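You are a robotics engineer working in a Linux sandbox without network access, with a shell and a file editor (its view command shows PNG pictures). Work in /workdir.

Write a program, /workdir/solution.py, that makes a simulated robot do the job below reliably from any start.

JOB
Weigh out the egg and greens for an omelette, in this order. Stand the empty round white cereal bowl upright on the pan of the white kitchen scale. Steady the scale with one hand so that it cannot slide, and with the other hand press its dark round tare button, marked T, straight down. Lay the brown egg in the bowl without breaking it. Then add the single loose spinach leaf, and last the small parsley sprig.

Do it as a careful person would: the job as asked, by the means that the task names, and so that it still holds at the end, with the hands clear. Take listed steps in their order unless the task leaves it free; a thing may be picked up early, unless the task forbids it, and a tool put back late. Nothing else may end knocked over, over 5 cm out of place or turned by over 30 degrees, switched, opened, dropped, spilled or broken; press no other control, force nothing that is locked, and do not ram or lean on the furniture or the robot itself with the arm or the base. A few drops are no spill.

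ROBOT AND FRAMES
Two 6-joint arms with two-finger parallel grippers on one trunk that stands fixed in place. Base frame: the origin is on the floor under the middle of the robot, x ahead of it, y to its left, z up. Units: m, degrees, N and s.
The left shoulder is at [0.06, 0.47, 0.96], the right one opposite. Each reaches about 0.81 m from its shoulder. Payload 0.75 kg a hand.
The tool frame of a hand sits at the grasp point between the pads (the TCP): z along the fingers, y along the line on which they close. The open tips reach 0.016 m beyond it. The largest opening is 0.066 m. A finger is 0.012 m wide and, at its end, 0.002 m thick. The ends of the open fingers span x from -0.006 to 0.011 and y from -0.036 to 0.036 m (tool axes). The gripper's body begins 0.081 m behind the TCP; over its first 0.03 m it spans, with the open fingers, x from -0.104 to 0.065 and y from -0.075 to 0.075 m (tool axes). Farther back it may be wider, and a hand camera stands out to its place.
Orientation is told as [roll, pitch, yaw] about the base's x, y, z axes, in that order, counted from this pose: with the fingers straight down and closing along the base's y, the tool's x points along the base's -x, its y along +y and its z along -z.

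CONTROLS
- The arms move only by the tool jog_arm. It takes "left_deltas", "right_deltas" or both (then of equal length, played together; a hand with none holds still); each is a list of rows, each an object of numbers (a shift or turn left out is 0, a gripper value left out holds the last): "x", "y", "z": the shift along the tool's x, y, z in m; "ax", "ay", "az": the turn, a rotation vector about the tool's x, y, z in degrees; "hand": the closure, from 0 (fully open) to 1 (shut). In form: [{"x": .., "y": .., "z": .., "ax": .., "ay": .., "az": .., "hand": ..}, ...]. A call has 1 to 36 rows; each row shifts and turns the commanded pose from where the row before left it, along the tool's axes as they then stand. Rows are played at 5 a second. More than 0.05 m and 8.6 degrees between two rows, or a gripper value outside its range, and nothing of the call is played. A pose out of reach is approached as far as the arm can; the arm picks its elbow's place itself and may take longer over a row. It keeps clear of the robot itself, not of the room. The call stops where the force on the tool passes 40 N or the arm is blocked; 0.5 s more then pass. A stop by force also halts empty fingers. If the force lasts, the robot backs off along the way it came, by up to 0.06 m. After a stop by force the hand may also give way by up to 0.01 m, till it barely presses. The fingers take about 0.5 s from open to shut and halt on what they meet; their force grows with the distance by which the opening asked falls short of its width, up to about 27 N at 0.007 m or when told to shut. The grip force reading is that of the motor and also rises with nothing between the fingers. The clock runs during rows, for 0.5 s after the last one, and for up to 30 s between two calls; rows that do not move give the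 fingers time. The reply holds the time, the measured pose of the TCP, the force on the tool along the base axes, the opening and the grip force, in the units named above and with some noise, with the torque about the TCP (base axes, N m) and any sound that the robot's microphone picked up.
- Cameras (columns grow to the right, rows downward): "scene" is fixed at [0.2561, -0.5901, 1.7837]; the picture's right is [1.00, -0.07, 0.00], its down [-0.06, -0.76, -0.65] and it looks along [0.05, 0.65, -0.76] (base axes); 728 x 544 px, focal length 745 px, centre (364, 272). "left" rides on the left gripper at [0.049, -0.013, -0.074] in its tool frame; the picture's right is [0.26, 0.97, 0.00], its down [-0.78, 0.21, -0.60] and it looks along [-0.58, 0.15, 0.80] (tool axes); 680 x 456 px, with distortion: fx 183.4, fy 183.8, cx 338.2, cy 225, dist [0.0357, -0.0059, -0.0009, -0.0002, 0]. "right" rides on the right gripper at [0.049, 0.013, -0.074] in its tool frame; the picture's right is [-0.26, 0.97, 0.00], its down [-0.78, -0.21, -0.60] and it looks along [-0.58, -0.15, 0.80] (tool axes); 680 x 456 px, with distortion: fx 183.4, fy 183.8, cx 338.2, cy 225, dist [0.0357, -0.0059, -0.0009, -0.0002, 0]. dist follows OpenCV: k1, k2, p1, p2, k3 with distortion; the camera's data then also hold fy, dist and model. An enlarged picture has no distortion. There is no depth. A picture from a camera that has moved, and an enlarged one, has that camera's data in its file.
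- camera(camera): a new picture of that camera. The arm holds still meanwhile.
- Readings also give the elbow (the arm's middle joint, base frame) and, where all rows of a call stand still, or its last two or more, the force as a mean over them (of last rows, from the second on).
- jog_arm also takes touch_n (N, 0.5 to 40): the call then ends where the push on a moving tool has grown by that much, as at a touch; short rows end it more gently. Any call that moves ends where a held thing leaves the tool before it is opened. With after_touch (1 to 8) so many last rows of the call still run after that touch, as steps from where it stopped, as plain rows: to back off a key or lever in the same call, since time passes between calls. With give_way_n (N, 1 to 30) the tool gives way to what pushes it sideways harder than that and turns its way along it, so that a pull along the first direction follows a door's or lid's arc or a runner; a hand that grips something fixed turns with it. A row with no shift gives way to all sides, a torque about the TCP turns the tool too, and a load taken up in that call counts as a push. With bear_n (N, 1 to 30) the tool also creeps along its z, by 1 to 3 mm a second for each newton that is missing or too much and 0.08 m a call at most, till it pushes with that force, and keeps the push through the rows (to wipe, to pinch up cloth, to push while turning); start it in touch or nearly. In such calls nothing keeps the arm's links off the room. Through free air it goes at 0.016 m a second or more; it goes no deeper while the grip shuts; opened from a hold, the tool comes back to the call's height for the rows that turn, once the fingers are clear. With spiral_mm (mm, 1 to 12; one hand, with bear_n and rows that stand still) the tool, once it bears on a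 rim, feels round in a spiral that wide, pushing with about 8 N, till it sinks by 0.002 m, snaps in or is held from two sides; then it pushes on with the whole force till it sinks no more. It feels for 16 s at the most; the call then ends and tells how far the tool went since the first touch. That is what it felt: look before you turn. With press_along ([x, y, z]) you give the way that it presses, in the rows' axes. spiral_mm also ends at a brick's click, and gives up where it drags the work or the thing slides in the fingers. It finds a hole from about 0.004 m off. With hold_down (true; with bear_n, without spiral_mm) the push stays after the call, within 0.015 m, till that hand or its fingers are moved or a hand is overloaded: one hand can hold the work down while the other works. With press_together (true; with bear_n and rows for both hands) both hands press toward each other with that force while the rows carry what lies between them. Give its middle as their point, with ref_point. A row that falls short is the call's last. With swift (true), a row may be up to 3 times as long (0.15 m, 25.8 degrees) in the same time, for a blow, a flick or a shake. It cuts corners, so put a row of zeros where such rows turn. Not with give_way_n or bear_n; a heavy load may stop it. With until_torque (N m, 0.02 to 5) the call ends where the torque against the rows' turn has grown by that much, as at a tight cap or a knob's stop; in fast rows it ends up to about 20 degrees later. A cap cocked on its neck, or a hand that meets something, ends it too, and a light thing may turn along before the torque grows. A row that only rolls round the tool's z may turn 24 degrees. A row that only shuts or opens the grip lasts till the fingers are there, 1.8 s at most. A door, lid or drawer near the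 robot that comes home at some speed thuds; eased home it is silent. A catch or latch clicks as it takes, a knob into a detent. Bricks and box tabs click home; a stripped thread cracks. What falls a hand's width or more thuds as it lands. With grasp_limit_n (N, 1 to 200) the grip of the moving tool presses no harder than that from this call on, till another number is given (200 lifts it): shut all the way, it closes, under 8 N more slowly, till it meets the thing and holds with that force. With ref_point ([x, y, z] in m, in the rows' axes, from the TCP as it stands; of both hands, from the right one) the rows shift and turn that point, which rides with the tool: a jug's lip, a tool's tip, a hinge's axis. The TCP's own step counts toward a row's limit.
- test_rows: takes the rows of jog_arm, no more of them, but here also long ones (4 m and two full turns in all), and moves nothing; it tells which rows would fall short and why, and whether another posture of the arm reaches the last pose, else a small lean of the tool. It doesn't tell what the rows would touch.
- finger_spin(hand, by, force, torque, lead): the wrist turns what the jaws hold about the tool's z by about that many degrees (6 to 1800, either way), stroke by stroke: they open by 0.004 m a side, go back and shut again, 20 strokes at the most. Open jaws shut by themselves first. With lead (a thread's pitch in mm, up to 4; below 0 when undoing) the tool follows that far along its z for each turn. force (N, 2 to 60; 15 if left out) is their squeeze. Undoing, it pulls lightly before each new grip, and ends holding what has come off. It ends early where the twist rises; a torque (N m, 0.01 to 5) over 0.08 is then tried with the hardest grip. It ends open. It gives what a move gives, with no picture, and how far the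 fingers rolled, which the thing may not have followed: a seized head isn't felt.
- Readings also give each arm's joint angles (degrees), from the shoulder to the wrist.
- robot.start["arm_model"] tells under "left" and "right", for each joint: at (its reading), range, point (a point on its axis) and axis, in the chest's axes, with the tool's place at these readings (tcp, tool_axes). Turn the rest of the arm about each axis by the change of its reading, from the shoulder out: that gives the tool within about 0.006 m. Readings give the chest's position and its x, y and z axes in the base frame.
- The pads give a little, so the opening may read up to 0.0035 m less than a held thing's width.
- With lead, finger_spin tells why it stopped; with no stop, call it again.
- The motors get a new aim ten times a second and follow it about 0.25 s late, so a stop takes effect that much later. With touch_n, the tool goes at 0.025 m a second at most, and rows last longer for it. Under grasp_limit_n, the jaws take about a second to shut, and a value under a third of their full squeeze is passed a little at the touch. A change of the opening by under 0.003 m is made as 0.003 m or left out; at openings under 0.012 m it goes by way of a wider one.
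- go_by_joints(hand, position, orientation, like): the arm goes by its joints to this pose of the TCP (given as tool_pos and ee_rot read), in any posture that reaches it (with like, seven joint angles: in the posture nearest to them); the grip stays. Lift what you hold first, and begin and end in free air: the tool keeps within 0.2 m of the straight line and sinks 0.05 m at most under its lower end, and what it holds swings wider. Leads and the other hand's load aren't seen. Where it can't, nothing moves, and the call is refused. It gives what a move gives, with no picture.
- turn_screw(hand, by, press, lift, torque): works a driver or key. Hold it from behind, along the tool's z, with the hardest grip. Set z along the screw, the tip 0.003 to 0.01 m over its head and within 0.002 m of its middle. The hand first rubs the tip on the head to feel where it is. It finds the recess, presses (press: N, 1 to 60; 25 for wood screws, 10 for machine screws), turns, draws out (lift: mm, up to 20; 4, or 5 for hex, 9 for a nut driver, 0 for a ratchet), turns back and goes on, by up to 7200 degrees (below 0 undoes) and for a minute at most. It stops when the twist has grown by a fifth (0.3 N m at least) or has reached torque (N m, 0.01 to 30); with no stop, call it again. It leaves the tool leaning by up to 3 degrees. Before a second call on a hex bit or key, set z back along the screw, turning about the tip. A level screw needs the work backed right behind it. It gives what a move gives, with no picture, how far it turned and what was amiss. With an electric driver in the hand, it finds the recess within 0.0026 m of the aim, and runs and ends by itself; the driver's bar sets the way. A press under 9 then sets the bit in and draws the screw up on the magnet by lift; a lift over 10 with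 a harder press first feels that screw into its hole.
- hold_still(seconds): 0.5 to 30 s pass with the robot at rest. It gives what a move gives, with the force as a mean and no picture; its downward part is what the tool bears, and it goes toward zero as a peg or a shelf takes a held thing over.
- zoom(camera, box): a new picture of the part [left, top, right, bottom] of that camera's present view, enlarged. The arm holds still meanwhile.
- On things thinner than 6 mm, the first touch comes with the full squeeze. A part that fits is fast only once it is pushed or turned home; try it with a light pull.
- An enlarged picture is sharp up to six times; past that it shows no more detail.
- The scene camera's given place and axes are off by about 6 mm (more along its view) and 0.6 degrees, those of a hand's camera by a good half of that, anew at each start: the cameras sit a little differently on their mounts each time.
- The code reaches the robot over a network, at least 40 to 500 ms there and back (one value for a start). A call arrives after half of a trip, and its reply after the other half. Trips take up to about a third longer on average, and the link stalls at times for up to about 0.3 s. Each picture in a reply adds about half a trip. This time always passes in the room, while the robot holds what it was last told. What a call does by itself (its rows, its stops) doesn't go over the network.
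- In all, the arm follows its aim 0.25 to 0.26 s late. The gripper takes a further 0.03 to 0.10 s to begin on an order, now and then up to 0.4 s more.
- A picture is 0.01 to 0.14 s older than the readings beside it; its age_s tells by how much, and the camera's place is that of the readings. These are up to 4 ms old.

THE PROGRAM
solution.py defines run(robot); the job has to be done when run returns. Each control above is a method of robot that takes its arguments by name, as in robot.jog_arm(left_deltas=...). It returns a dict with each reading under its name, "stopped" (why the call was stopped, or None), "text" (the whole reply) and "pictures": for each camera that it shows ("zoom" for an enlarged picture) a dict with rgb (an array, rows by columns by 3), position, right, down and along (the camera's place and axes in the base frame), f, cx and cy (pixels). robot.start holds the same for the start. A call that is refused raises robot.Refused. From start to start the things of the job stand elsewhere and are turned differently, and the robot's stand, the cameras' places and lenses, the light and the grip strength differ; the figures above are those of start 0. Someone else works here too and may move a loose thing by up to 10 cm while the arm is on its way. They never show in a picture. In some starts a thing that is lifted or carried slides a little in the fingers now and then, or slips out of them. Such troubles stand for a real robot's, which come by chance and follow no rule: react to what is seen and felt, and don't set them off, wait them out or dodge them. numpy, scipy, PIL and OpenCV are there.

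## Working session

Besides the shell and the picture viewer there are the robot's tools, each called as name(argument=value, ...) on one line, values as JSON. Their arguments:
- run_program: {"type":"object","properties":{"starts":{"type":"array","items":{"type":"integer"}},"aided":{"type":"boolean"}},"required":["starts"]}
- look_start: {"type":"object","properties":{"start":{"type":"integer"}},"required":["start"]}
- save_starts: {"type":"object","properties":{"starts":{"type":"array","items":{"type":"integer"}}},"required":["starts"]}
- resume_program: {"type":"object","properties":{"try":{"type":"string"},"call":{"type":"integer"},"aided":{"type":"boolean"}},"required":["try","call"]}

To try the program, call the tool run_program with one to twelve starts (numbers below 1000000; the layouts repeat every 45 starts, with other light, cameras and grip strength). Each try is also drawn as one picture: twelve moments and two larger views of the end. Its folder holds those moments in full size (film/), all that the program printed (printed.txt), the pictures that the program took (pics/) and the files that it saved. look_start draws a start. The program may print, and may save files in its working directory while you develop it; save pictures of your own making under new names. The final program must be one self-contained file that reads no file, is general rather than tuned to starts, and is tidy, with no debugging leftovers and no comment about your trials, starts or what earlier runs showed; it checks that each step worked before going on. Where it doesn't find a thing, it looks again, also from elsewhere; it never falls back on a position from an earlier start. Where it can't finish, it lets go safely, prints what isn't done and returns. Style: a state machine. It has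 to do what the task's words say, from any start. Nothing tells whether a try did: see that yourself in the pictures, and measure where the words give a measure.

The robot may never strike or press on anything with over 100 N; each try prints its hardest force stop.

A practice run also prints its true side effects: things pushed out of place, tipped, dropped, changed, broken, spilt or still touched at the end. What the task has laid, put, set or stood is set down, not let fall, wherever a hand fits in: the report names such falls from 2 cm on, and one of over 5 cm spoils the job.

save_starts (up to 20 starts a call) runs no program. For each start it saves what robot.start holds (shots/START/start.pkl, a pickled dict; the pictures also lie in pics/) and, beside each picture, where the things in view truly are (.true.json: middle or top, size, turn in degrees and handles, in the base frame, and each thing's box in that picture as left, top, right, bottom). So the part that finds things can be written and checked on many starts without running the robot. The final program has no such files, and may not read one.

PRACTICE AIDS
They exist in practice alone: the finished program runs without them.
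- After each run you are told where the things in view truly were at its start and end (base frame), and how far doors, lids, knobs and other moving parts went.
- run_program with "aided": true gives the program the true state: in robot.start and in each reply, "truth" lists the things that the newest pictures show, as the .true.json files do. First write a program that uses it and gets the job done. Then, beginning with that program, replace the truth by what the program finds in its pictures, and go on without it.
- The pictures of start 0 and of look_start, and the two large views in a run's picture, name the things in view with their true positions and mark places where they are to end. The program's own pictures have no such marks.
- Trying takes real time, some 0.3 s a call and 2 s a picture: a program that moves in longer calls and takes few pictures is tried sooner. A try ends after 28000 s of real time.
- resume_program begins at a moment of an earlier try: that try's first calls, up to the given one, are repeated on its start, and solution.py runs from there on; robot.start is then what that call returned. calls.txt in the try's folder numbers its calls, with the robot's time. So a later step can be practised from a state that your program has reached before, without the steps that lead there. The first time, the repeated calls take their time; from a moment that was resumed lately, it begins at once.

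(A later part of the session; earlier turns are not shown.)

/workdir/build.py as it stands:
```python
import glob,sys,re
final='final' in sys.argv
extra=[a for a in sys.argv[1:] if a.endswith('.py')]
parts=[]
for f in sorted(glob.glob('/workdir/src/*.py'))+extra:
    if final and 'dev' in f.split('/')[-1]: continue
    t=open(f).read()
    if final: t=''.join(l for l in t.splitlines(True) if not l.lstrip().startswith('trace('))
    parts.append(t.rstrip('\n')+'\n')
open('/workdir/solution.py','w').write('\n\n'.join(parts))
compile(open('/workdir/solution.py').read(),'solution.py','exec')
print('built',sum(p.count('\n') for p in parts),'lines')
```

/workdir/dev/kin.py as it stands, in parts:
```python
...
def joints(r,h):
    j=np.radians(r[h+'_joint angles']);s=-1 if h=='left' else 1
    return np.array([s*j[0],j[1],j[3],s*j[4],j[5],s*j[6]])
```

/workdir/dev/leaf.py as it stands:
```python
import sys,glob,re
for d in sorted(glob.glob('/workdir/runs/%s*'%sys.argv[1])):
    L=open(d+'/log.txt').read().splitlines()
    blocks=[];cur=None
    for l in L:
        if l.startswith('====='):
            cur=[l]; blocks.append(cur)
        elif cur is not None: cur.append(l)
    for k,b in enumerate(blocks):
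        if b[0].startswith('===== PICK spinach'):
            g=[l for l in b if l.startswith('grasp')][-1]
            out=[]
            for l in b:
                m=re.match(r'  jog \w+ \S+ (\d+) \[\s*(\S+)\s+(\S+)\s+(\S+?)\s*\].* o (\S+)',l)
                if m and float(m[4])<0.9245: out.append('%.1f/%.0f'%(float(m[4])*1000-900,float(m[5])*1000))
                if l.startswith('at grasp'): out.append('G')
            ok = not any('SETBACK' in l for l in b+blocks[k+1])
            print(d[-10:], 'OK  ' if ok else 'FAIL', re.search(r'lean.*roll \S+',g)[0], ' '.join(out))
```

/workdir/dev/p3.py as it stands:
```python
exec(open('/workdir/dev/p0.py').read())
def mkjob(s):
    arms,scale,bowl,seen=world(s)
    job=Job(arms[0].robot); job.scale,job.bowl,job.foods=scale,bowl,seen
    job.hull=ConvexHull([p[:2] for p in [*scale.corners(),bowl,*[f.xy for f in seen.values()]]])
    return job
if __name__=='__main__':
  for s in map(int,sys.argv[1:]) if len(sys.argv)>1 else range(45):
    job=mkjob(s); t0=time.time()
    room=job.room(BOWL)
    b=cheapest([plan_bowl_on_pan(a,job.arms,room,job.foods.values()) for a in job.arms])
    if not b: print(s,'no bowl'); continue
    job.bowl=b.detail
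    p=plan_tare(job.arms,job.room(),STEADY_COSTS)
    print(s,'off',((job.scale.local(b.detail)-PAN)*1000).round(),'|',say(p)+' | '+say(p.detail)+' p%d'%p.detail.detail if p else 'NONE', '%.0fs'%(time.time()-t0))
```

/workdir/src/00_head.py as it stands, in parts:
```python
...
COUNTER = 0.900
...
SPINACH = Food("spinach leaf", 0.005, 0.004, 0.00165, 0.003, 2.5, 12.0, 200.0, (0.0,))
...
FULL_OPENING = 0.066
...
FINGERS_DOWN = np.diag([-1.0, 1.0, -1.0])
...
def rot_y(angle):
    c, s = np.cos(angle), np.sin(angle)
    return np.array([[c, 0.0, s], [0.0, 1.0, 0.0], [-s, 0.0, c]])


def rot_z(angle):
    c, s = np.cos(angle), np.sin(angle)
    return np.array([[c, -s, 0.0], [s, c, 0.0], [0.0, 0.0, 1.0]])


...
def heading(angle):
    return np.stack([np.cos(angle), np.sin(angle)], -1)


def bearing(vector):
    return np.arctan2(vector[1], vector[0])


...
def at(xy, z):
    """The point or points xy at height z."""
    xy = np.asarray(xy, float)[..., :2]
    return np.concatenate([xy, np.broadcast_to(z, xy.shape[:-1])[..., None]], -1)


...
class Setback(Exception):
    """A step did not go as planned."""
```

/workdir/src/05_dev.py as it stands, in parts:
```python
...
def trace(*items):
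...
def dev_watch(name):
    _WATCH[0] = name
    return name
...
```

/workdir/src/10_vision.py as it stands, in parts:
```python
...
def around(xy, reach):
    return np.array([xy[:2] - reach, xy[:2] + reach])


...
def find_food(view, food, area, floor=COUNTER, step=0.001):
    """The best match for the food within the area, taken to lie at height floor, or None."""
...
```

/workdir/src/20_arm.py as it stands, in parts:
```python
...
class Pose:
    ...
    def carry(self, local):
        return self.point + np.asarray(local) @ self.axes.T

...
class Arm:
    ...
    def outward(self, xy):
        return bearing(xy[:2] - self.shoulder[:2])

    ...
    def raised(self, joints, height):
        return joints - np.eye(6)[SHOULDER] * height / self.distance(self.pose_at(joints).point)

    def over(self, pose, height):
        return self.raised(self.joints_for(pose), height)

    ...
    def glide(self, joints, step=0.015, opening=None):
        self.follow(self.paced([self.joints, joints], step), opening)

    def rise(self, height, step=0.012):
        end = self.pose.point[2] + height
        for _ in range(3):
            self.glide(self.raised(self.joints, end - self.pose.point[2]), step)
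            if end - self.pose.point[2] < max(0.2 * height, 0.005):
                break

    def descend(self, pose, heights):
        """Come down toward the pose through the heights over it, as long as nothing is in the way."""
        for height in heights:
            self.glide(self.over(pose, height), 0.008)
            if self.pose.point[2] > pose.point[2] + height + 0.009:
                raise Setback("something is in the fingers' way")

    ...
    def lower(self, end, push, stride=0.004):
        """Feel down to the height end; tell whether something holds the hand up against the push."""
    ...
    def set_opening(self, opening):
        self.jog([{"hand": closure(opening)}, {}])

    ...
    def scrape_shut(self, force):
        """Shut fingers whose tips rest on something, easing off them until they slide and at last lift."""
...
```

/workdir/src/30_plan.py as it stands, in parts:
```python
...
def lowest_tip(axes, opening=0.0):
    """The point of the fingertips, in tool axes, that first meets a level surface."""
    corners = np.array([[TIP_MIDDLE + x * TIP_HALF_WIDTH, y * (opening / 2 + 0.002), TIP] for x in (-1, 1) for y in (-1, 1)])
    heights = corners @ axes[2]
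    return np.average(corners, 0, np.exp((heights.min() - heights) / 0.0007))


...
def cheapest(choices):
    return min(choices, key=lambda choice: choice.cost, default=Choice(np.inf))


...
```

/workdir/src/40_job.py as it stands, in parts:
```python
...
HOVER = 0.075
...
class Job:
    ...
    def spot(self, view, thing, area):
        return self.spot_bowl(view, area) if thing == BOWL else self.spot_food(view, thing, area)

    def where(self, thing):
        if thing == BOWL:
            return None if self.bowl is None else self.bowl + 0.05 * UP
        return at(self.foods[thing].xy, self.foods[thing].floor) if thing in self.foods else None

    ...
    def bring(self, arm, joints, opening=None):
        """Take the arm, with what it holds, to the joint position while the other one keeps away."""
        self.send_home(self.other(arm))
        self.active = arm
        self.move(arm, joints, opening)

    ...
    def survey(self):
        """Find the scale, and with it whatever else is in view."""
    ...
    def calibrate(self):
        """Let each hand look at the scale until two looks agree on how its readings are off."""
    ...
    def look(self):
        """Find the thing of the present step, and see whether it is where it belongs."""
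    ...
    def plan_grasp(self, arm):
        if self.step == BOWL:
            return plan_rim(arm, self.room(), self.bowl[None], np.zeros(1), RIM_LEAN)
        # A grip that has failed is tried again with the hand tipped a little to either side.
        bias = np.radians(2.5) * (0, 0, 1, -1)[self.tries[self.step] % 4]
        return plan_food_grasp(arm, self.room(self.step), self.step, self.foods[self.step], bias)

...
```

```bash
cd /workdir && sed -n '336,366p;384,409p' runs/022_start12/log.txt | grep -v miss | cut -c1-200; cat dev/mont.py | head -20; grep -n "look" runs/022_start12/log.txt | sed -n 20,40p
```

```text
===== PICK spinach leaf
grasp left cost 13.0 lean 23 L 0.566 roll 8 at [ 0.3943 -0.0561  0.919 ] open 0.062 0.040420139972244334
  jog right 266.1000 18 [ 0.3147 -0.4801  1.1477] L 0.465 F 14 6.7000 o 0.0661   | [0.396, -0.054, 0.904] tilt 10
  jog left 271.5000 24 [ 0.396  -0.0544  0.9769] L 0.569 F 25 -4.0000 o 0.0661   | [0.396, -0.054, 0.904] tilt 10
  look left v031
food spinach leaf (array([ 0.392 , -0.0517]), 115, np.float64(0.059), np.float64(0.04), True, 0.9)
grasp left cost 0.7 lean 23 L 0.563 roll 11 at [ 0.3922 -0.0535  0.919 ] open 0.062 0.039693510609992204
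  jog left 272.9000 2 [ 0.3917 -0.0534  0.9606] L 0.563 F 10 7.0000 o 0.0629   | [0.396, -0.054, 0.904] tilt 10
  jog left 274.2000 3 [ 0.3924 -0.0524  0.9502] L 0.566 F 27 -4.7000 o 0.0629   | [0.396, -0.054, 0.904] tilt 10
  jog left 275.4000 3 [ 0.3934 -0.0555  0.9395] L 0.567 F 26 -2.3000 o 0.0629   | [0.396, -0.054, 0.904] tilt 10
  jog left 276.7000 3 [ 0.3928 -0.055   0.9313] L 0.567 F 5 4.4000 o 0.0629   | [0.396, -0.054, 0.904] tilt 10
  jog left 277.6000 1 [ 0.3926 -0.0549  0.928 ] L 0.566 F 7 6.0000 o 0.0629   | [0.396, -0.054, 0.904] tilt 10
  jog left 278.5000 1 [ 0.3904 -0.0535  0.9187] L 0.566 F 28 -2.9000 o 0.0629   | [0.396, -0.054, 0.904] tilt 10
  jog left 279.3000 1 [ 0.3909 -0.054   0.918 ] L 0.566 F 11 7.4000 o 0.0629   | [0.396, -0.054, 0.904] tilt 10
  jog left 280.2000 1 [ 0.3912 -0.054   0.918 ] L 0.566 F 9 8.8000 o 0.0629   | [0.396, -0.054, 0.904] tilt 10
  jog left 281.1000 1 [ 0.391 -0.054  0.918] L 0.566 F 21 5.2000 o 0.0629   | [0.396, -0.054, 0.904] tilt 10
at grasp [-1.1838 -0.4892 -1.0695]
  jog left 282.0000 1 [ 0.391 -0.054  0.918] L 0.566 F 4 2.4000 o 0.0629   | [0.396, -0.054, 0.904] tilt 10
  jog left 284.4000 1 [ 0.3934 -0.0529  0.918 ] L 0.566 F 18 6.5000 o 0.0400   | [0.396, -0.054, 0.904] tilt 10
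  jog left 285.3000 1 [ 0.3934 -0.053   0.9181] L 0.566 F 2 -0.5000 o 0.0400   | [0.396, -0.054, 0.904] tilt 10
  jog left 286.7000 1 [ 0.3926 -0.0524  0.919 ] L 0.566 F 6 1.0000 o 0.0377   | [0.395, -0.055, 0.904] tilt 10
  jog left 287.6000 1 [ 0.3927 -0.0525  0.9193] L 0.566 F 6 0.4000 o 0.0380   | [0.395, -0.055, 0.904] tilt 10
  jog left 289.4000 6 [ 0.3922 -0.0521  0.9333] L 0.566 F 15 -1.8000 o 0.0238  STOP stopped in row 5 (left hand): the held thing left the tool; the commanded pose is now the measured one | [0.394, -0.
SETBACK the left arm was stopped in row 5 (left hand): the held thing left the tool
===== RECOVER spinach leaf
===== PICK spinach leaf
grasp left cost 12.8 lean 23 L 0.566 roll 5 at [ 0.3917 -0.0589  0.9204] open 0.062 0.04022478184838359
  jog right 312.5000 18 [ 0.3194 -0.4784  1.1467] L 0.468 F 14 7.1000 o 0.0661   | [0.394, -0.056, 0.904] tilt 10
  jog left 318.0000 24 [ 0.3939 -0.0579  0.9904] L 0.571 F 26 -5.1000 o 0.0655   | [0.394, -0.056, 0.904] tilt 10
  look left v033
food spinach leaf (array([ 0.3906, -0.0544]), 115, np.float64(0.058), np.float64(0.04), True, 0.9)
grasp left cost 0.7 lean 23 L 0.563 roll 8 at [ 0.3903 -0.0564  0.9204] open 0.062 0.03975280086312967
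  jog left 319.5000 3 [ 0.3907 -0.0603  0.9677] L 0.567 F 4 4.3000 o 0.0615   | [0.394, -0.056, 0.904] tilt 10
  jog left 320.8000 3 [ 0.3903 -0.0542  0.9499] L 0.566 F 10 0.3000 o 0.0615   | [0.394, -0.056, 0.904] tilt 10
  jog left 322.1000 3 [ 0.3914 -0.0597  0.9434] L 0.567 F 24 -2.8000 o 0.0615   | [0.394, -0.056, 0.904] tilt 10
  jog left 323.4000 3 [ 0.389  -0.0555  0.9307] L 0.566 F 6 2.1000 o 0.0615   | [0.394, -0.056, 0.904] tilt 10
  jog left 324.3000 1 [ 0.3879 -0.0538  0.9226] L 0.566 F 23 -2.6000 o 0.0615   | [0.394, -0.056, 0.904] tilt 10
  jog left 325.2000 1 [ 0.3887 -0.0545  0.9222] L 0.566 F 6 4.9000 o 0.0615   | [0.394, -0.056, 0.904] tilt 10
  jog left 326.1000 1 [ 0.3879 -0.0544  0.9189] L 0.566 F 24 -2.1000 o 0.0615   | [0.394, -0.056, 0.904] tilt 10
  jog left 326.9000 1 [ 0.388  -0.0545  0.9188] L 0.566 F 8 6.9000 o 0.0615   | [0.394, -0.056, 0.904] tilt 10
  jog left 327.8000 1 [ 0.3881 -0.0546  0.9187] L 0.566 F 12 11.6000 o 0.0615   | [0.394, -0.056, 0.904] tilt 10
at grasp [-2.1484  1.8591 -1.6406]
  jog left 328.7000 1 [ 0.388  -0.0545  0.9188] L 0.566 F 4 3.8000 o 0.0615   | [0.394, -0.056, 0.904] tilt 10
  jog left 332.3000 1 [ 0.3875 -0.0551  0.9207] L 0.565 F 2 1.1000 o 0.0299  STOP stopped in row 1 (left hand): the held thing left the tool; the commanded pose is now the measured one | [0.393, -0.06
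SETBACK the left arm was stopped in row 1 (left hand): the held thing left the tool
import sys,cv2,numpy as np
out=sys.argv[1];cols=int(sys.argv[2]);w=int(sys.argv[3]);fs=sys.argv[4:];h=w*3//4
T=[]
for f in fs:
    im=cv2.imread(f);k=min(w/im.shape[1],h/im.shape[0]);im=cv2.resize(im,None,fx=k,fy=k,interpolation=cv2.INTER_AREA)
    t=np.zeros((h,w,3),'u1');t[:im.shape[0],:im.shape[1]]=im[:h,:w];cv2.putText(t,'/'.join(f.split('/')[-2:])[-34:],(3,13),0,0.45,(0,0,255),1);T.append(t)
T+=[T[0]*0]*(-len(T)%cols)
cv2.imwrite(out,np.vstack([np.hstack(T[i:i+cols]) for i in range(0,len(T),cols)]))
191:  look right v020
209:  look right v021
218:  look left v022
242:  look left v023
244:  look scene v024
262:  look left v025
272:  look right v026
279:  look right v027
313:  look scene v028
315:  look right v029
333:  look right v030
342:  look left v031
381:  look right v032
390:  look left v033
419:  look right v034
428:  look left v035
468:  look right v036
477:  look left v037
512:  look left v038
528:  look left v039
537:  look left v040
```

```bash
cd /workdir && python3 dev/leaf.py 020 021 022 | cut -c1-48 | paste - - - ; cat dev/p4.py
```

```text
020_start0 OK   lean 38 L 0.563 roll -76 23.9/66	20_start12 OK   lean 0 L 0.461 roll -6 23.1/64 1	20_start12 FAIL lean 23 L 0.560 roll 9 22.3/63 1
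20_start12 FAIL lean 23 L 0.563 roll 17 21.9/62 	20_start12 FAIL lean 23 L 0.572 roll 21 19.5/62 	20_start12 FAIL lean 30 L 0.548 roll 28 23.7/60 
20_start12 FAIL lean 30 L 0.549 roll 31 22.0/62 	20_start12 FAIL lean 30 L 0.559 roll 22 19.9/63 	20_start13 OK   lean 0 L 0.485 roll -12 23.7/63 
20_start15 OK   lean 0 L 0.428 roll 40 21.1/63 1	20_start16 OK   lean 0 L 0.426 roll -47 22.5/64 	20_start16 OK   lean 15 L 0.527 roll 4 24.1/63 2
20_start17 OK   lean 0 L 0.534 roll -65 24.4/63 	20_start18 OK   lean 0 L 0.399 roll 41 23.6/64 1	20_start18 OK   lean 8 L 0.560 roll -15 18.5/63 
20_start19 OK   lean 0 L 0.386 roll -81 24.4/62 	020_start2 OK   lean 0 L 0.327 roll -21 24.4/60 	20_start20 OK   lean 0 L 0.311 roll -80 22.9/62 
20_start21 OK   lean 0 L 0.429 roll -85 23.7/63 	20_start22 OK   lean 0 L 0.463 roll -11 21.2/63 	
exec(open('/workdir/dev/p3.py').read().split("if __name__")[0])
for s in map(int,sys.argv[1:]):
    job=mkjob(s); room=job.room(BOWL); sc=job.scale
    print(s,sc,'button',sc.place(BUTTON),[round(a.distance(sc.place(BUTTON)),3) for a in job.arms])
    for off in [(0,0),(-.011,0),(-.022,0),(-.033,0),(0,-.022),(0,-.033),(0,.022),(0,.033),(-.023,-.023),(-.023,.023),(.023,-.023),(-.033,-.033),(-.033,.033)]:
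        foot=at(sc.place(PAN+off),SCALE_TOP); r=replace(room,bowl=foot)
        ps=[plan_press(a,r) for a in job.arms]
        t=plan_tare(job.arms,r,STEADY_COSTS)
        print(off,[say(p) for p in ps],'tare',say(t),say(t.detail)+' p%d'%t.detail.detail if t else '')
```

```bash
cd /workdir && python3 dev/mont.py /tmp/a.png 2 700 runs/022_start12/v028.jpg runs/022_start12/v031.jpg shots/31/pics/000_scene.png shots/12/pics/000_scene.png
```

```text
(no output)
```

View /tmp/a.png

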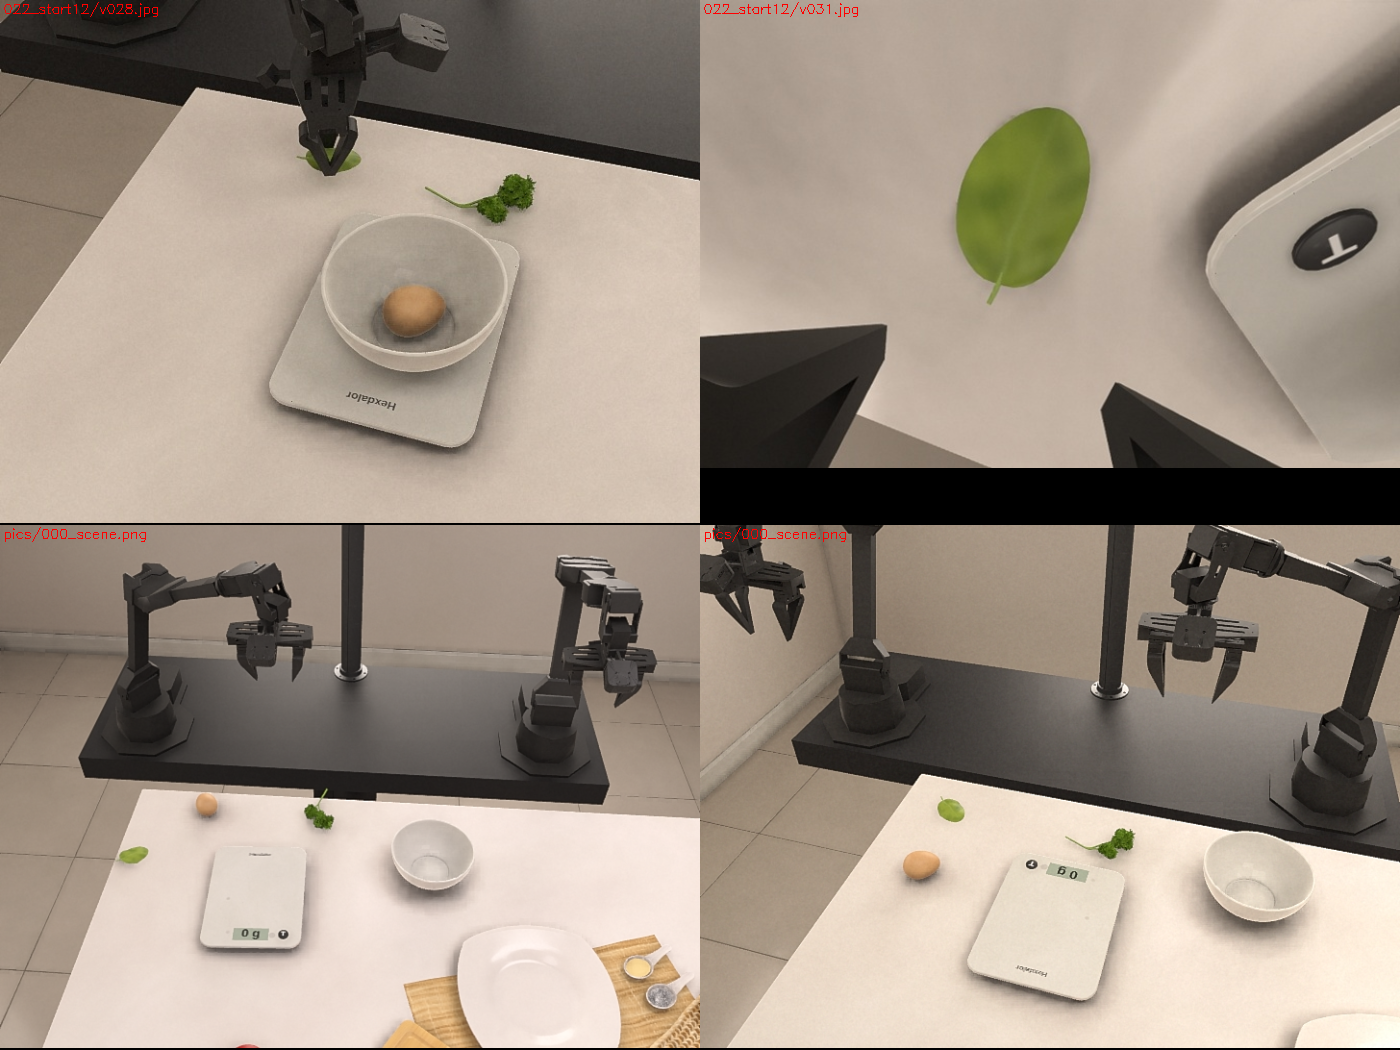

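```bash
cd /workdir && python3 dev/leaf.py 022 | cut -c1-44 | paste - - - ; python3 dev/leaf.py 021 | cut -c1-44 | paste - - - ; grep -h RESULT runs/021_start12/log.txt | cut -c1-150 | head -30; sed -n '471,508p' runs/022_start12/log.txt | grep -v miss | cut -c1-150
```

```text
22_start12 OK   lean 0 L 0.461 roll -6 22.6/	22_start12 FAIL lean 23 L 0.563 roll 11 18.7	22_start12 FAIL lean 23 L 0.563 roll 8 22.6/
22_start12 FAIL lean 23 L 0.569 roll 6 24.3/	22_start12 OK   lean 23 L 0.570 roll 3 22.5/	22_start15 OK   lean 0 L 0.427 roll 40 22.9/
22_start23 OK   lean 0 L 0.394 roll 57 22.0/	22_start24 OK   lean 0 L 0.384 roll 37 23.7/	22_start26 OK   lean 0 L 0.396 roll -28 23.7
22_start27 OK   lean 30 L 0.560 roll -8 20.4	22_start28 OK   lean 0 L 0.431 roll -61 24.2	22_start29 OK   lean 0 L 0.457 roll -7 22.2/
22_start30 OK   lean 0 L 0.312 roll -86 24.1	22_start33 OK   lean 0 L 0.394 roll -20 24.0	
RESULT 15 1.0000 OK   9 err [-0.6 -1.8 -2.2] open 39.4->39.4 tilts [9, 8, 8] yaw 55.0000 54.0000 out 0.26
RESULT 15 0.0000 OK   9 err [ 0.5 -1.2 -2.2] open 40.3->40.3 tilts [10, 7, 7] yaw 54.0000 55.0000 out 0.26
RESULT 15 0.6000 OK   9 err [ 2.2  0.2 -2.3] open 40.0->40.0 tilts [9, 8, 8] yaw 55.0000 55.0000 out 0.26
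RESULT 25 1.0000 OK   9 err [-0.2 -0.3 -1.7] open 39.7->39.7 tilts [9, 7, 8] yaw 54.0000 54.0000 out 0.42
RESULT 25 0.0000 OK   9 err [-0.5  0.6 -2.1] open 39.7->39.7 tilts [10, 8, 8] yaw 54.0000 54.0000 out 0.42
RESULT 25 0.6000 OK   9 err [ 1.8  0.8 -1.9] open 39.4->39.4 tilts [9, 7, 7] yaw 54.0000 54.0000 out 0.42
RESULT 35 1.0000 OK   9 err [ 0.2 -0.3 -1.5] open 40.0->40.0 tilts [10, 8, 8] yaw 56.0000 56.0000 out 0.57
RESULT 35 0.0000 OK   9 err [-1.   0.7 -1.9] open 39.7->39.7 tilts [10, 8, 8] yaw 56.0000 56.0000 out 0.57
RESULT 35 0.6000 the right arm was stopped in row 1 (right hand): the held thing left the tool
===== PICK spinach leaf
grasp left cost 14.5 lean 30 L 0.546 roll 1 at [ 0.3907 -0.0657  0.9191] open 0.063 0.04051954257408972
  jog right 397.5000 18 [ 0.3203 -0.4793  1.1453] L 0.469 F 15 7.5000 o 0.0661   | [0.394, -0.065, 0.904] tilt 10
  jog left 403.0000 24 [ 0.3892 -0.0637  0.988 ] L 0.547 F 22 -3.1000 o 0.0661   | [0.394, -0.065, 0.904] tilt 10
  look left v037
food spinach leaf (array([ 0.3894, -0.0631]), 120, np.float64(0.059), np.float64(0.04), True, 0.9)
grasp left cost 0.9 lean 23 L 0.570 roll 3 at [ 0.3898 -0.0649  0.919 ] open 0.062 0.039676564102467074
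  jog left 404.9000 4 [ 0.3891 -0.0691  0.9639] L 0.574 F 29 -5.1000 o 0.0629   | [0.394, -0.065, 0.904] tilt 10
  jog left 406.2000 3 [ 0.3908 -0.0646  0.9505] L 0.573 F 7 6.3000 o 0.0629   | [0.394, -0.065, 0.904] tilt 10
  jog left 407.4000 3 [ 0.3904 -0.0654  0.9396] L 0.573 F 25 -3.1000 o 0.0629   | [0.394, -0.065, 0.904] tilt 10
  jog left 408.7000 3 [ 0.3898 -0.0672  0.9299] L 0.574 F 21 -1.7000 o 0.0629   | [0.394, -0.065, 0.904] tilt 10
  jog left 409.6000 1 [ 0.3892 -0.0678  0.9275] L 0.574 F 8 2.3000 o 0.0629   | [0.394, -0.065, 0.904] tilt 10
  jog left 410.5000 1 [ 0.3889 -0.0678  0.9225] L 0.574 F 17 -0.9000 o 0.0629   | [0.394, -0.065, 0.904] tilt 10
  jog left 411.4000 1 [ 0.3885 -0.0675  0.9181] L 0.574 F 29 -3.0000 o 0.0629   | [0.394, -0.065, 0.904] tilt 10
  jog left 412.3000 1 [ 0.3889 -0.0678  0.9181] L 0.575 F 7 5.8000 o 0.0629   | [0.394, -0.065, 0.904] tilt 10
  jog left 413.2000 1 [ 0.3891 -0.0679  0.918 ] L 0.574 F 20 14.7000 o 0.0629   | [0.394, -0.065, 0.904] tilt 10
at grasp [-0.6478 -2.9983 -1.0569]
  jog left 414.1000 1 [ 0.389  -0.0679  0.918 ] L 0.574 F 6 1.2000 o 0.0629   | [0.394, -0.065, 0.904] tilt 10
  jog left 416.5000 1 [ 0.3903 -0.0677  0.918 ] L 0.575 F 5 1.2000 o 0.0406   | [0.391, -0.066, 0.904] tilt 10
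  jog left 417.6000 1 [ 0.3895 -0.0678  0.9181] L 0.575 F 8 3.5000 o 0.0406   | [0.39, -0.066, 0.904] tilt 9
  jog left 418.5000 1 [ 0.389  -0.0683  0.9181] L 0.575 F 2 -0.9000 o 0.0406   | [0.39, -0.067, 0.904] tilt 10
  jog left 419.3000 1 [ 0.3888 -0.0681  0.918 ] L 0.575 F 4 0.3000 o 0.0406   | [0.39, -0.067, 0.904] tilt 10
  jog left 420.2000 1 [ 0.3889 -0.0682  0.918 ] L 0.574 F 26 8.1000 o 0.0406   | [0.39, -0.067, 0.904] tilt 10
  jog left 421.1000 1 [ 0.3887 -0.0679  0.918 ] L 0.574 F 15 -5.1000 o 0.0406   | [0.39, -0.067, 0.904] tilt 10
  jog left 421.9000 1 [ 0.3884 -0.0673  0.9181] L 0.575 F 13 -4.9000 o 0.0406   | [0.389, -0.066, 0.904] tilt 9
  jog left 422.8000 1 [ 0.3882 -0.0675  0.9185] L 0.575 F 5 -2.6000 o 0.0406   | [0.389, -0.066, 0.904] tilt 9
  jog left 423.7000 1 [ 0.388  -0.0677  0.9198] L 0.575 F 14 -5.8000 o 0.0406   | [0.389, -0.066, 0.906] tilt 9
  jog left 425.6000 6 [ 0.3876 -0.0672  0.9336] L 0.574 F 23 -1.2000 o 0.0406   | [0.389, -0.066, 0.919] tilt 10
  jog left 427.0000 4 [ 0.3883 -0.0678  0.9542] L 0.575 F 14 -2.9000 o 0.0406   | [0.39, -0.067, 0.94] tilt 12
===== PLACE spinach leaf
```

```bash
cd /workdir && cat > dev/e10.py <<'EOF'
EXP = [(25, o) for o in (0, 4, -4, 8, 2, -2, 6, -6, 10)] + [(35, o) for o in (0, 4, -4, 8, 2, -2, 6)]
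def run(robot):
    job = Job(robot); job.survey(); job.calibrate()
    food = job.step = SPINACH; dev_watch(food.name)
    job.look()
    def truth():
        r = [t for t in robot.hold_still(seconds=0.5)["truth"] if t["name"] == food.name]
        return r[0] if r else dict(centre=[0, 0, 0], tilt=-1, yaw=0)
    for lean, off in EXP:
       stage = 0
       try:
        grasp = cheapest(map(job.plan_grasp, job.arms)); arm = grasp.arm
        def leaned(grasp):
            pose = grasp.pose; seen = job.foods[food]
            facing = bearing(-pose.axes[:2, 0])
            sign = 1 if heading(facing) @ heading(arm.outward(seen.xy)) > 0 else -1
            axes = rot_z(facing) @ rot_y(-sign * np.radians(lean)) @ FINGERS_DOWN
            out = sign * heading(facing)
            return Pose(at(seen.xy + off / 1000 * out, COUNTER) - axes @ lowest_tip(axes), axes), out, sign
        pose, out, sign = leaned(grasp)
        job.bring(arm, arm.over(pose, HOVER), FULL_OPENING)
        place = job.where(food); job.spot(arm.look(place, 0.09, place[2]), food, around(place, 0.09))
        grasp = job.plan_grasp(arm); t0 = truth(); pose, out, sign = leaned(grasp); seen = job.foods[food]
        arm.glide(arm.over(pose, 0.045), opening=grasp.opening)
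        arm.descend(pose, (0.032, 0.021, 0.010))
        arm.lower(pose.point[2] - 0.025, 0.006); z0 = arm.pose.point[2]; err = (arm.pose.point - pose.point) * 1000
        view = arm.look(seen.xy, 0.06, COUNTER)
        corner = arm.pose.carry(lowest_tip(arm.pose.axes))
        near = find_food(view, food, around(seen.xy, 0.06), corner[2], 0.0005)
        stalk = np.sign((seen.outline - seen.xy) @ out).mean(), ((seen.outline - seen.xy) @ out).max() + ((seen.outline - seen.xy) @ out).min()
        arm.scrape_shut(food.squeeze)
        o = arm.opening; ts = [truth()]
        try:
            arm.rise(0.016, 0.006); ts.append(truth()); stage = 1
            if ts[-1]["centre"][2] - t0["centre"][2] < 0.006: raise Setback("not lifted")
            here = arm.joints.copy()
            arm.glide(arm.raised(here, 0.03) + np.array([0.08, 0, 0, 0, 0, 0.3]), 0.018); stage += 1
            arm.glide(here, 0.018)
            ts.append(truth()); stage = 9
        except Setback: pass
        trace("RESULT", lean, off, "OK  " if stage == 9 else "FAIL", stage, "by hover %.1f" % ((corner[:2] - seen.xy) @ out * 1000), "by near", near and "%.1f" % ((corner[:2] - near.xy) @ out * 1000), "dz %.1f" % err[2], "open %.1f->%.1f" % (o * 1000, arm.opening * 1000), "tilts", [t["tilt"] for t in ts], "moved %.1f" % ((np.array(ts[0]["centre"]) - t0["centre"])[:2] @ out * 1000), "sign", sign, "stalk %.0f" % (stalk[1] * 1000))
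        if stage == 9: arm.lower(z0 + 0.003, 0.005)
        arm.set_opening(0.06); arm.rise(0.06)
       except Setback as e:
        trace("RESULT", lean, off, "FAIL", e, "by hover %.1f" % ((corner[:2] - seen.xy) @ out * 1000), "by near", near and "%.1f" % ((corner[:2] - near.xy) @ out * 1000)); arm.set_opening(0.06); arm.rise(0.06)
       if stage < 9: job.look()
EOF
python3 build.py dev/e10.py
```

```text
built 1924 lines
```

run_program(starts=[12,29,27], aided=true)

```text
start 12: the program ran to its end; ended at 553 s after 465 calls; force stops 0; side effects: none; picture: runs/024_start12/film.png
truly, at the start (base frame, m): cereal bowl middle [0.426, 0.329, 0.934], turned 23.0 degrees; kitchen scale pan top [0.564, 0.067, 0.918], turned -91.0 degrees; kitchen scale middle [0.546, 0.067, 0.909], turned -91.0 degrees; kitchen scale tare button middle [0.459, 0.013, 0.919], slid to -0.0 (shut 0.0, open 0.002); egg middle [0.504, -0.144, 0.919], turned -146.0 degrees; spinach leaf middle [0.361, -0.159, 0.904], turned 55.0 degrees; parsley sprig middle [0.37, 0.102, 0.921], turned -112.0 degrees
truly, at the end (base frame, m): cereal bowl middle [0.426, 0.329, 0.934], turned 23.0 degrees; kitchen scale pan top [0.564, 0.067, 0.918], turned -91.0 degrees; kitchen scale middle [0.546, 0.067, 0.909], turned -91.0 degrees; kitchen scale tare button middle [0.459, 0.013, 0.919], slid to -0.0 (shut 0.0, open 0.002); egg middle [0.504, -0.144, 0.919], turned -146.0 degrees; spinach leaf middle [0.352, -0.163, 0.904], turned 95.0 degrees; parsley sprig middle [0.37, 0.102, 0.921], turned -112.0 degrees; top right island drawer middle [0.527, 0.07, 0.779], slid to 0.0 (shut 0.0, open 0.475); second right island drawer middle [0.527, 0.07, 0.635], slid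 to 0.0 (shut 0.0, open 0.475)
truly, parts that move: kitchen scale tare button slides from 0 (shut) to 2 (open) mm: -0 at the start, -0 to -0 on the way, -0 at the end; top right island drawer slides from 0 (shut) to 475 (open) mm: 0 at the start, 0 to 0 on the way, 0 at the end; dial turns from 0 (shut) to 355 (open) degrees: 0 at the start, 0 to 0 on the way, 0 at the end; second right island drawer slides from 0 (shut) to 475 (open) mm: 0 at the start, 0 to 0 on the way, 0 at the end

start 29: the program crashed; ended at 247 s after 188 calls; force stops 0; side effects: spinach is still touched; spinach was dropped, not set down; picture: runs/024_start29/film.png
truly, at the start (base frame, m): cereal bowl middle [0.43, 0.15, 0.934], turned -90.0 degrees; kitchen scale pan top [0.478, -0.044, 0.918], turned -9.0 degrees; kitchen scale middle [0.475, -0.062, 0.909], turned -9.0 degrees; kitchen scale tare button middle [0.516, -0.156, 0.919], slid to -0.0 (shut 0.0, open 0.002); egg middle [0.454, -0.282, 0.919], turned -5.0 degrees; spinach leaf middle [0.287, -0.11, 0.904], turned 67.0 degrees; parsley sprig middle [0.281, 0.205, 0.921], turned -111.0 degrees; top right island drawer middle [0.477, -0.03, 0.779], slid to 0.0 (shut 0.0, open 0.475)
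truly, at the end (base frame, m): cereal bowl middle [0.43, 0.15, 0.934], turned -90.0 degrees; kitchen scale pan top [0.478, -0.044, 0.918], turned -9.0 degrees; kitchen scale middle [0.475, -0.062, 0.909], turned -9.0 degrees; kitchen scale tare button middle [0.516, -0.156, 0.919], slid to -0.0 (shut 0.0, open 0.002); egg middle [0.454, -0.282, 0.919], turned -5.0 degrees; spinach leaf middle [0.045, -0.103, 0.144], turned -158.0 degrees; parsley sprig middle [0.281, 0.205, 0.921], turned -111.0 degrees; china garlic spoon middle [0.585, 0.595, 0.916], turned -59.0 degrees; square dinner plate middle [0.659, 0.402, 0.914], turned -83.0 degrees; china salt spoon middle [0.636, 0.619, 0.916], turned -57.0 degrees; mushroom slice middle [0.659, 0.686, 0.955], turned -180.0 degrees; mushroom slice middle [0.667, 0.684, 0.962], turned -27.0 degrees
truly, parts that move: kitchen scale tare button slides from 0 (shut) to 2 (open) mm: -0 at the start, -0 to -0 on the way, -0 at the end; top right island drawer slides from 0 (shut) to 475 (open) mm: 0 at the start, 0 to 0 on the way, 0 at the end; dial turns from 0 (shut) to 355 (open) degrees: 0 at the start, 0 to 0 on the way, 0 at the end; second right island drawer slides from 0 (shut) to 475 (open) mm: 0 at the start, 0 to 0 on the way, 0 at the end
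Traceback (most recent call last):
  File "solution.py", line 1936, in run
    if stage < 9: job.look()
                  ~~~~~~~~^^
  File "solution.py", line 1629, in look
    raise Setback("it is not in sight")
<run_path>.Setback: it is not in sight

start 27: the program ran to its end; ended at 743 s after 533 calls; force stops 0; side effects: none; picture: runs/024_start27/film.png
truly, at the start (base frame, m): cereal bowl middle [0.48, 0.25, 0.934], turned -90.0 degrees; kitchen scale pan top [0.518, 0.04, 0.918], turned -90.0 degrees; kitchen scale middle [0.5, 0.04, 0.909], turned -90.0 degrees; kitchen scale tare button middle [0.414, -0.015, 0.919], slid to -0.0 (shut 0.0, open 0.002); egg middle [0.404, -0.185, 0.919], turned -12.0 degrees; spinach leaf middle [0.342, -0.109, 0.904], turned 123.0 degrees; parsley sprig middle [0.311, 0.238, 0.921], turned 73.0 degrees; top right island drawer middle [0.527, 0.07, 0.779], slid to 0.0 (shut 0.0, open 0.475)
truly, at the end (base frame, m): cereal bowl middle [0.48, 0.25, 0.934], turned -90.0 degrees; kitchen scale pan top [0.518, 0.04, 0.918], turned -90.0 degrees; kitchen scale middle [0.5, 0.04, 0.909], turned -90.0 degrees; kitchen scale tare button middle [0.414, -0.015, 0.919], slid to -0.0 (shut 0.0, open 0.002); egg middle [0.404, -0.185, 0.919], turned -13.0 degrees; spinach leaf middle [0.365, -0.146, 0.904], turned 139.0 degrees; parsley sprig middle [0.311, 0.238, 0.921], turned 73.0 degrees; top right island drawer middle [0.527, 0.07, 0.779], slid to 0.0 (shut 0.0, open 0.475); second right island drawer middle [0.527, 0.07, 0.635], slid to 0.0 (shut 0.0, open 0.475)
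truly, parts that move: kitchen scale tare button slides from 0 (shut) to 2 (open) mm: -0 at the start, -0 to -0 on the way, -0 at the end; top right island drawer slides from 0 (shut) to 475 (open) mm: 0 at the start, 0 to 0 on the way, 0 at the end; second right island drawer slides from 0 (shut) to 475 (open) mm: 0 at the start, 0 to 0 on the way, 0 at the end
```

```bash
cd /workdir && for s in 12 29 27; do echo $s; grep -h RESULT runs/024_start$s/log.txt | cut -c8-170 | sed 's/the \(left\|right\) arm was stopped in //'; done
```

```text
12
25 0 OK   9 by hover -2.8 by near -1.7 dz -0.1 open 40.3->40.3 tilts [10, 8, 7] moved 0.6 sign 1 stalk -6
25 4 FAIL 0 by hover 6.9 by near 8.3 dz 0.3 open 37.1->5.8 tilts [11] moved -1.2 sign 1 stalk -5
25 -4 OK   9 by hover -5.0 by near -3.2 dz 0.2 open 39.4->39.4 tilts [9, 7, 7] moved 0.1 sign 1 stalk -5
25 8 OK   9 by hover 6.9 by near 8.4 dz 0.2 open 36.5->36.5 tilts [9, 8, 7] moved -1.4 sign 1 stalk -5
25 2 FAIL 0 by hover 5.1 by near 7.0 dz 0.2 open 35.1->15.9 tilts [13] moved -0.2 sign 1 stalk -6
25 -2 OK   9 by hover -2.2 by near -0.9 dz 0.0 open 39.7->39.7 tilts [9, 8, 8] moved 0.6 sign 1 stalk -6
25 6 FAIL 0 by hover 6.4 by near 8.1 dz 0.2 open 36.0->13.6 tilts [13] moved -2.7 sign 1 stalk -6
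25 -6 OK   9 by hover -6.2 by near -4.9 dz -0.1 open 40.0->40.0 tilts [9, 7, 7] moved -0.3 sign 1 stalk -6
25 10 FAIL row 1 (right hand): the held thing left the tool by hover 8.6 by near 9.9
35 0 FAIL 0 by hover 2.0 by near 5.9 dz -0.3 open 35.4->12.5 tilts [11] moved -3.6 sign 1 stalk -0
35 4 FAIL 0 by hover 4.3 by near 8.5 dz -0.5 open 35.7->15.4 tilts [11] moved -3.5 sign 1 stalk -1
35 -4 OK   9 by hover -3.2 by near -1.5 dz -0.8 open 39.4->39.4 tilts [9, 7, 7] moved -1.7 sign 1 stalk -2
35 8 FAIL 1 by hover 8.0 by near 11.2 dz -0.8 open 34.5->17.4 tilts [11, 10] moved -3.1 sign 1 stalk -2
35 2 OK   9 by hover 1.4 by near 2.5 dz -0.9 open 40.3->40.3 tilts [10, 8, 8] moved -0.3 sign 1 stalk 2
35 -2 OK   9 by hover -0.9 by near 0.4 dz -0.6 open 39.7->39.7 tilts [9, 8, 8] moved 0.7 sign 1 stalk -4
35 6 OK   9 by hover 3.9 by near 6.4 dz -1.3 open 39.1->39.1 tilts [9, 9, 9] moved 7.1 sign 1 stalk -3
29
25 0 FAIL 0 by hover -1.8 by near 1.5 dz 0.3 open 38.2->18.2 tilts [11] moved -1.0 sign 1 stalk -5
25 4 OK   9 by hover 2.6 by near 5.5 dz 0.0 open 38.4->38.4 tilts [10, 8, 8] moved 0.5 sign 1 stalk -5
25 -4 OK   9 by hover -2.8 by near 0.3 dz 0.1 open 39.8->39.8 tilts [9, 8, 8] moved 1.3 sign 1 stalk -5
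25 8 OK   9 by hover 10.0 by near 13.0 dz 0.4 open 35.0->35.0 tilts [9, 8, 8] moved -1.8 sign 1 stalk -5
25 2 FAIL 0 by hover 0.4 by near 3.9 dz 0.0 open 37.9->19.7 tilts [11] moved -1.1 sign 1 stalk -5
25 -2 FAIL 2 by hover -5.8 by near -2.6 dz 0.2 open 39.1->21.9 tilts [9, 8] moved 0.3 sign 1 stalk -6
27
25 0 OK   9 by hover 0.3 by near 3.1 dz 1.3 open 39.4->39.4 tilts [10, 10, 9] moved 0.0 sign 1 stalk -6
25 4 OK   9 by hover 4.2 by near 6.3 dz 1.2 open 38.8->38.8 tilts [10, 10, 9] moved 0.0 sign 1 stalk -5
25 -4 OK   9 by hover -5.0 by near -2.6 dz 1.2 open 40.1->40.1 tilts [10, 10, 9] moved -0.9 sign 1 stalk -6
25 8 FAIL 1 by hover 8.3 by near 11.0 dz 1.4 open 0.0->0.0 tilts [10, 10] moved -19.7 sign 1 stalk -6
25 2 OK   9 by hover 1.3 by near 4.2 dz 1.4 open 39.1->39.1 tilts [10, 10, 10] moved -0.4 sign 1 stalk -6
25 -2 OK   9 by hover -3.7 by near -1.1 dz 1.3 open 40.1->40.1 tilts [10, 10, 10] moved -0.4 sign 1 stalk -6
25 6 OK   9 by hover 5.5 by near 7.4 dz 1.2 open 35.0->35.0 tilts [10, 10, 9] moved -4.0 sign 1 stalk -6
25 -6 OK   9 by hover -7.8 by near -4.6 dz 1.4 open 39.8->39.8 tilts [10, 10, 10] moved -0.8 sign 1 stalk -5
25 10 OK   9 by hover 9.7 by near 11.8 dz 1.3 open 31.6->31.6 tilts [10, 10, 10] moved -4.6 sign 1 stalk -5
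35 0 FAIL 0 by hover 0.8 by near 6.6 dz 1.7 open 38.8->21.4 tilts [11] moved -1.0 sign 1 stalk -5
35 4 OK   9 by hover 3.8 by near 9.2 dz 1.6 open 36.4->36.4 tilts [10, 11, 10] moved -2.8 sign 1 stalk -5
35 -4 FAIL 1 by hover -4.3 by near -8.9 dz 1.3 open 0.0->0.0 tilts [10, 10] moved 19.8 sign 1 stalk 5
35 8 OK   9 by hover 6.2 by near 5.6 dz 1.4 open 39.1->39.1 tilts [6, 6, 6] moved -0.6 sign 1 stalk 7
35 2 OK   9 by hover 1.6 by near None dz 1.9 open 39.8->39.8 tilts [10, 11, 11] moved -0.0 sign 1 stalk -6
35 -2 OK   9 by hover -3.0 by near None dz 1.7 open 40.1->40.1 tilts [10, 10, 10] moved 0.7 sign 1 stalk 2
35 6 OK   9 by hover 4.1 by near None dz 1.9 open 38.8->38.8 tilts [10, 11, 10] moved -0.7 sign 1 stalk -2
```

```bash
cd /workdir && n=$(grep -n RESULT runs/024_start29/log.txt | tail -1 | cut -d: -f1); sed -n "$((n-42)),$((n+8))p" runs/024_start29/log.txt | grep -v miss | cut -c1-230
```

```text
  look right v016
  jog right 178.0000 1 [ 0.2698 -0.1094  0.9181] L 0.367 F 2 -1.7000 o 0.0598   | [0.279, -0.116, 0.904] tilt 10
  jog right 180.3000 1 [ 0.2703 -0.1093  0.9189] L 0.367 F 2 1.7000 o 0.0379   | [0.277, -0.116, 0.904] tilt 11
  jog right 183.5000 4 [ 0.2711 -0.1086  0.9326] L 0.367 F 4 -1.4000 o 0.0197  STOP stopped in row 4 (right hand): the held thing left the tool; the commanded pose is now the measured one | [0.276, -0.116, 0.904] tilt 10
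RESULT 25 2 FAIL 0 by hover 0.4 by near 3.9 dz 0.0 open 37.9->19.7 tilts [11] moved -1.1 sign 1 stalk -5
  jog right 185.0000 2 [ 0.2705 -0.1081  0.9329] L 0.368 F 3 -0.7000 o 0.0597   | [0.276, -0.116, 0.904] tilt 10
  jog right 186.9000 6 [ 0.2709 -0.1088  0.9911] L 0.368 F 13 -1.0000 o 0.0597   | [0.276, -0.116, 0.904] tilt 10
  jog right 189.0000 7 [ 0.2793 -0.0934  1.0516] L 0.526 F 20 -8.6000 o 0.0656   | [0.276, -0.116, 0.904] tilt 10
  look right v017
food spinach leaf (array([ 0.2692, -0.1077]), 71, np.float64(0.052), np.float64(0.041), True, 0.9)
  jog right 191.5000 7 [ 0.2704 -0.1072  0.9972] L 0.370 F 16 1.2000 o 0.0656   | [0.276, -0.116, 0.904] tilt 10
  look right v018
food spinach leaf (array([ 0.2674, -0.1115]), 70, np.float64(0.048), np.float64(0.04), True, 0.9)
  jog right 194.6000 4 [ 0.2694 -0.1115  0.9599] L 0.362 F 7 7.0000 o 0.0617   | [0.276, -0.116, 0.904] tilt 10
  jog right 195.9000 3 [ 0.2654 -0.1117  0.9495] L 0.362 F 13 -1.5000 o 0.0617   | [0.276, -0.116, 0.904] tilt 10
  jog right 197.2000 3 [ 0.2702 -0.1085  0.9421] L 0.364 F 13 -2.1000 o 0.0617   | [0.276, -0.116, 0.904] tilt 10
  jog right 198.6000 3 [ 0.2661 -0.1145  0.9257] L 0.361 F 4 3.8000 o 0.0617   | [0.276, -0.116, 0.904] tilt 10
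  jog right 199.5000 1 [ 0.2657 -0.1153  0.9215] L 0.361 F 7 6.7000 o 0.0617   | [0.276, -0.116, 0.904] tilt 10
  jog right 200.4000 1 [ 0.2657 -0.116   0.9184] L 0.361 F 9 4.1000 o 0.0615   | [0.276, -0.116, 0.904] tilt 10
  jog right 201.3000 1 [ 0.2658 -0.116   0.9184] L 0.361 F 13 10.2000 o 0.0615   | [0.276, -0.116, 0.904] tilt 10
  jog right 202.2000 1 [ 0.2659 -0.116   0.9183] L 0.361 F 20 15.0000 o 0.0615   | [0.276, -0.116, 0.904] tilt 10
  look right v019
  jog right 203.4000 1 [ 0.2657 -0.116   0.9184] L 0.361 F 4 2.9000 o 0.0615   | [0.276, -0.116, 0.904] tilt 10
  jog right 205.8000 1 [ 0.266  -0.1161  0.9183] L 0.361 F 3 0.6000 o 0.0389   | [0.276, -0.116, 0.904] tilt 10
  jog right 206.7000 1 [ 0.2657 -0.1164  0.9182] L 0.361 F 7 -3.7000 o 0.0389   | [0.276, -0.116, 0.904] tilt 10
  jog right 207.6000 1 [ 0.265  -0.1158  0.9182] L 0.361 F 4 -0.8000 o 0.0391   | [0.275, -0.116, 0.904] tilt 10
  jog right 208.5000 1 [ 0.2658 -0.116   0.9185] L 0.361 F 10 -0.9000 o 0.0391   | [0.276, -0.116, 0.904] tilt 10
  jog right 209.4000 1 [ 0.2654 -0.1156  0.9187] L 0.361 F 8 -3.4000 o 0.0391   | [0.275, -0.116, 0.904] tilt 10
  jog right 210.3000 1 [ 0.265  -0.1157  0.9185] L 0.361 F 8 -5.9000 o 0.0391   | [0.275, -0.116, 0.904] tilt 10
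  jog right 211.2000 1 [ 0.2645 -0.1155  0.9193] L 0.361 F 10 -7.3000 o 0.0391   | [0.274, -0.116, 0.905] tilt 9
  jog right 213.9000 4 [ 0.266  -0.1148  0.9342] L 0.361 F 11 -4.5000 o 0.0391   | [0.276, -0.115, 0.92] tilt 8
  jog right 216.6000 4 [ 0.239  -0.0985  0.9674] L 0.361 F 16 0.1000 o 0.0381   | [0.247, -0.094, 0.914] tilt 14
  jog right 217.7000 4 [ 0.2377 -0.0984  0.9673] L 0.361 F 1 -0.6000 o 0.0219 thud, thud STOP stopped in row 1 (right hand): the held thing left the tool; the commanded pose is now the measured one | [0.045, -0.103, 0.136] tilt 3 
RESULT 25 -2 FAIL 2 by hover -5.8 by near -2.6 dz 0.2 open 39.1->21.9 tilts [9, 8] moved 0.3 sign 1 stalk -6
  jog right 219.0000 2 [ 0.2379 -0.0986  0.9673] L 0.361 F 3 -2.1000 o 0.0604   | [0.045, -0.103, 0.144] tilt 10 MOVED spinach leaf [0.045, -0.103, 0.136]->[0.045, -0.103, 0.144]
  jog right 220.9000 6 [ 0.2351 -0.1027  1.0261] L 0.361 F 13 1.2000 o 0.0604   | [0.045, -0.103, 0.144] tilt 10
  jog right 223.1000 7 [ 0.2794 -0.0935  1.052 ] L 0.527 F 21 -8.8000 o 0.0660   | [0.045, -0.103, 0.144] tilt 10
  look right v020
food spinach leaf None
  jog right 225.4000 6 [ 0.2646 -0.1158  1.1604] L 0.567 F 8 -7.7000 o 0.0660   | [0.045, -0.103, 0.144] tilt 10
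```

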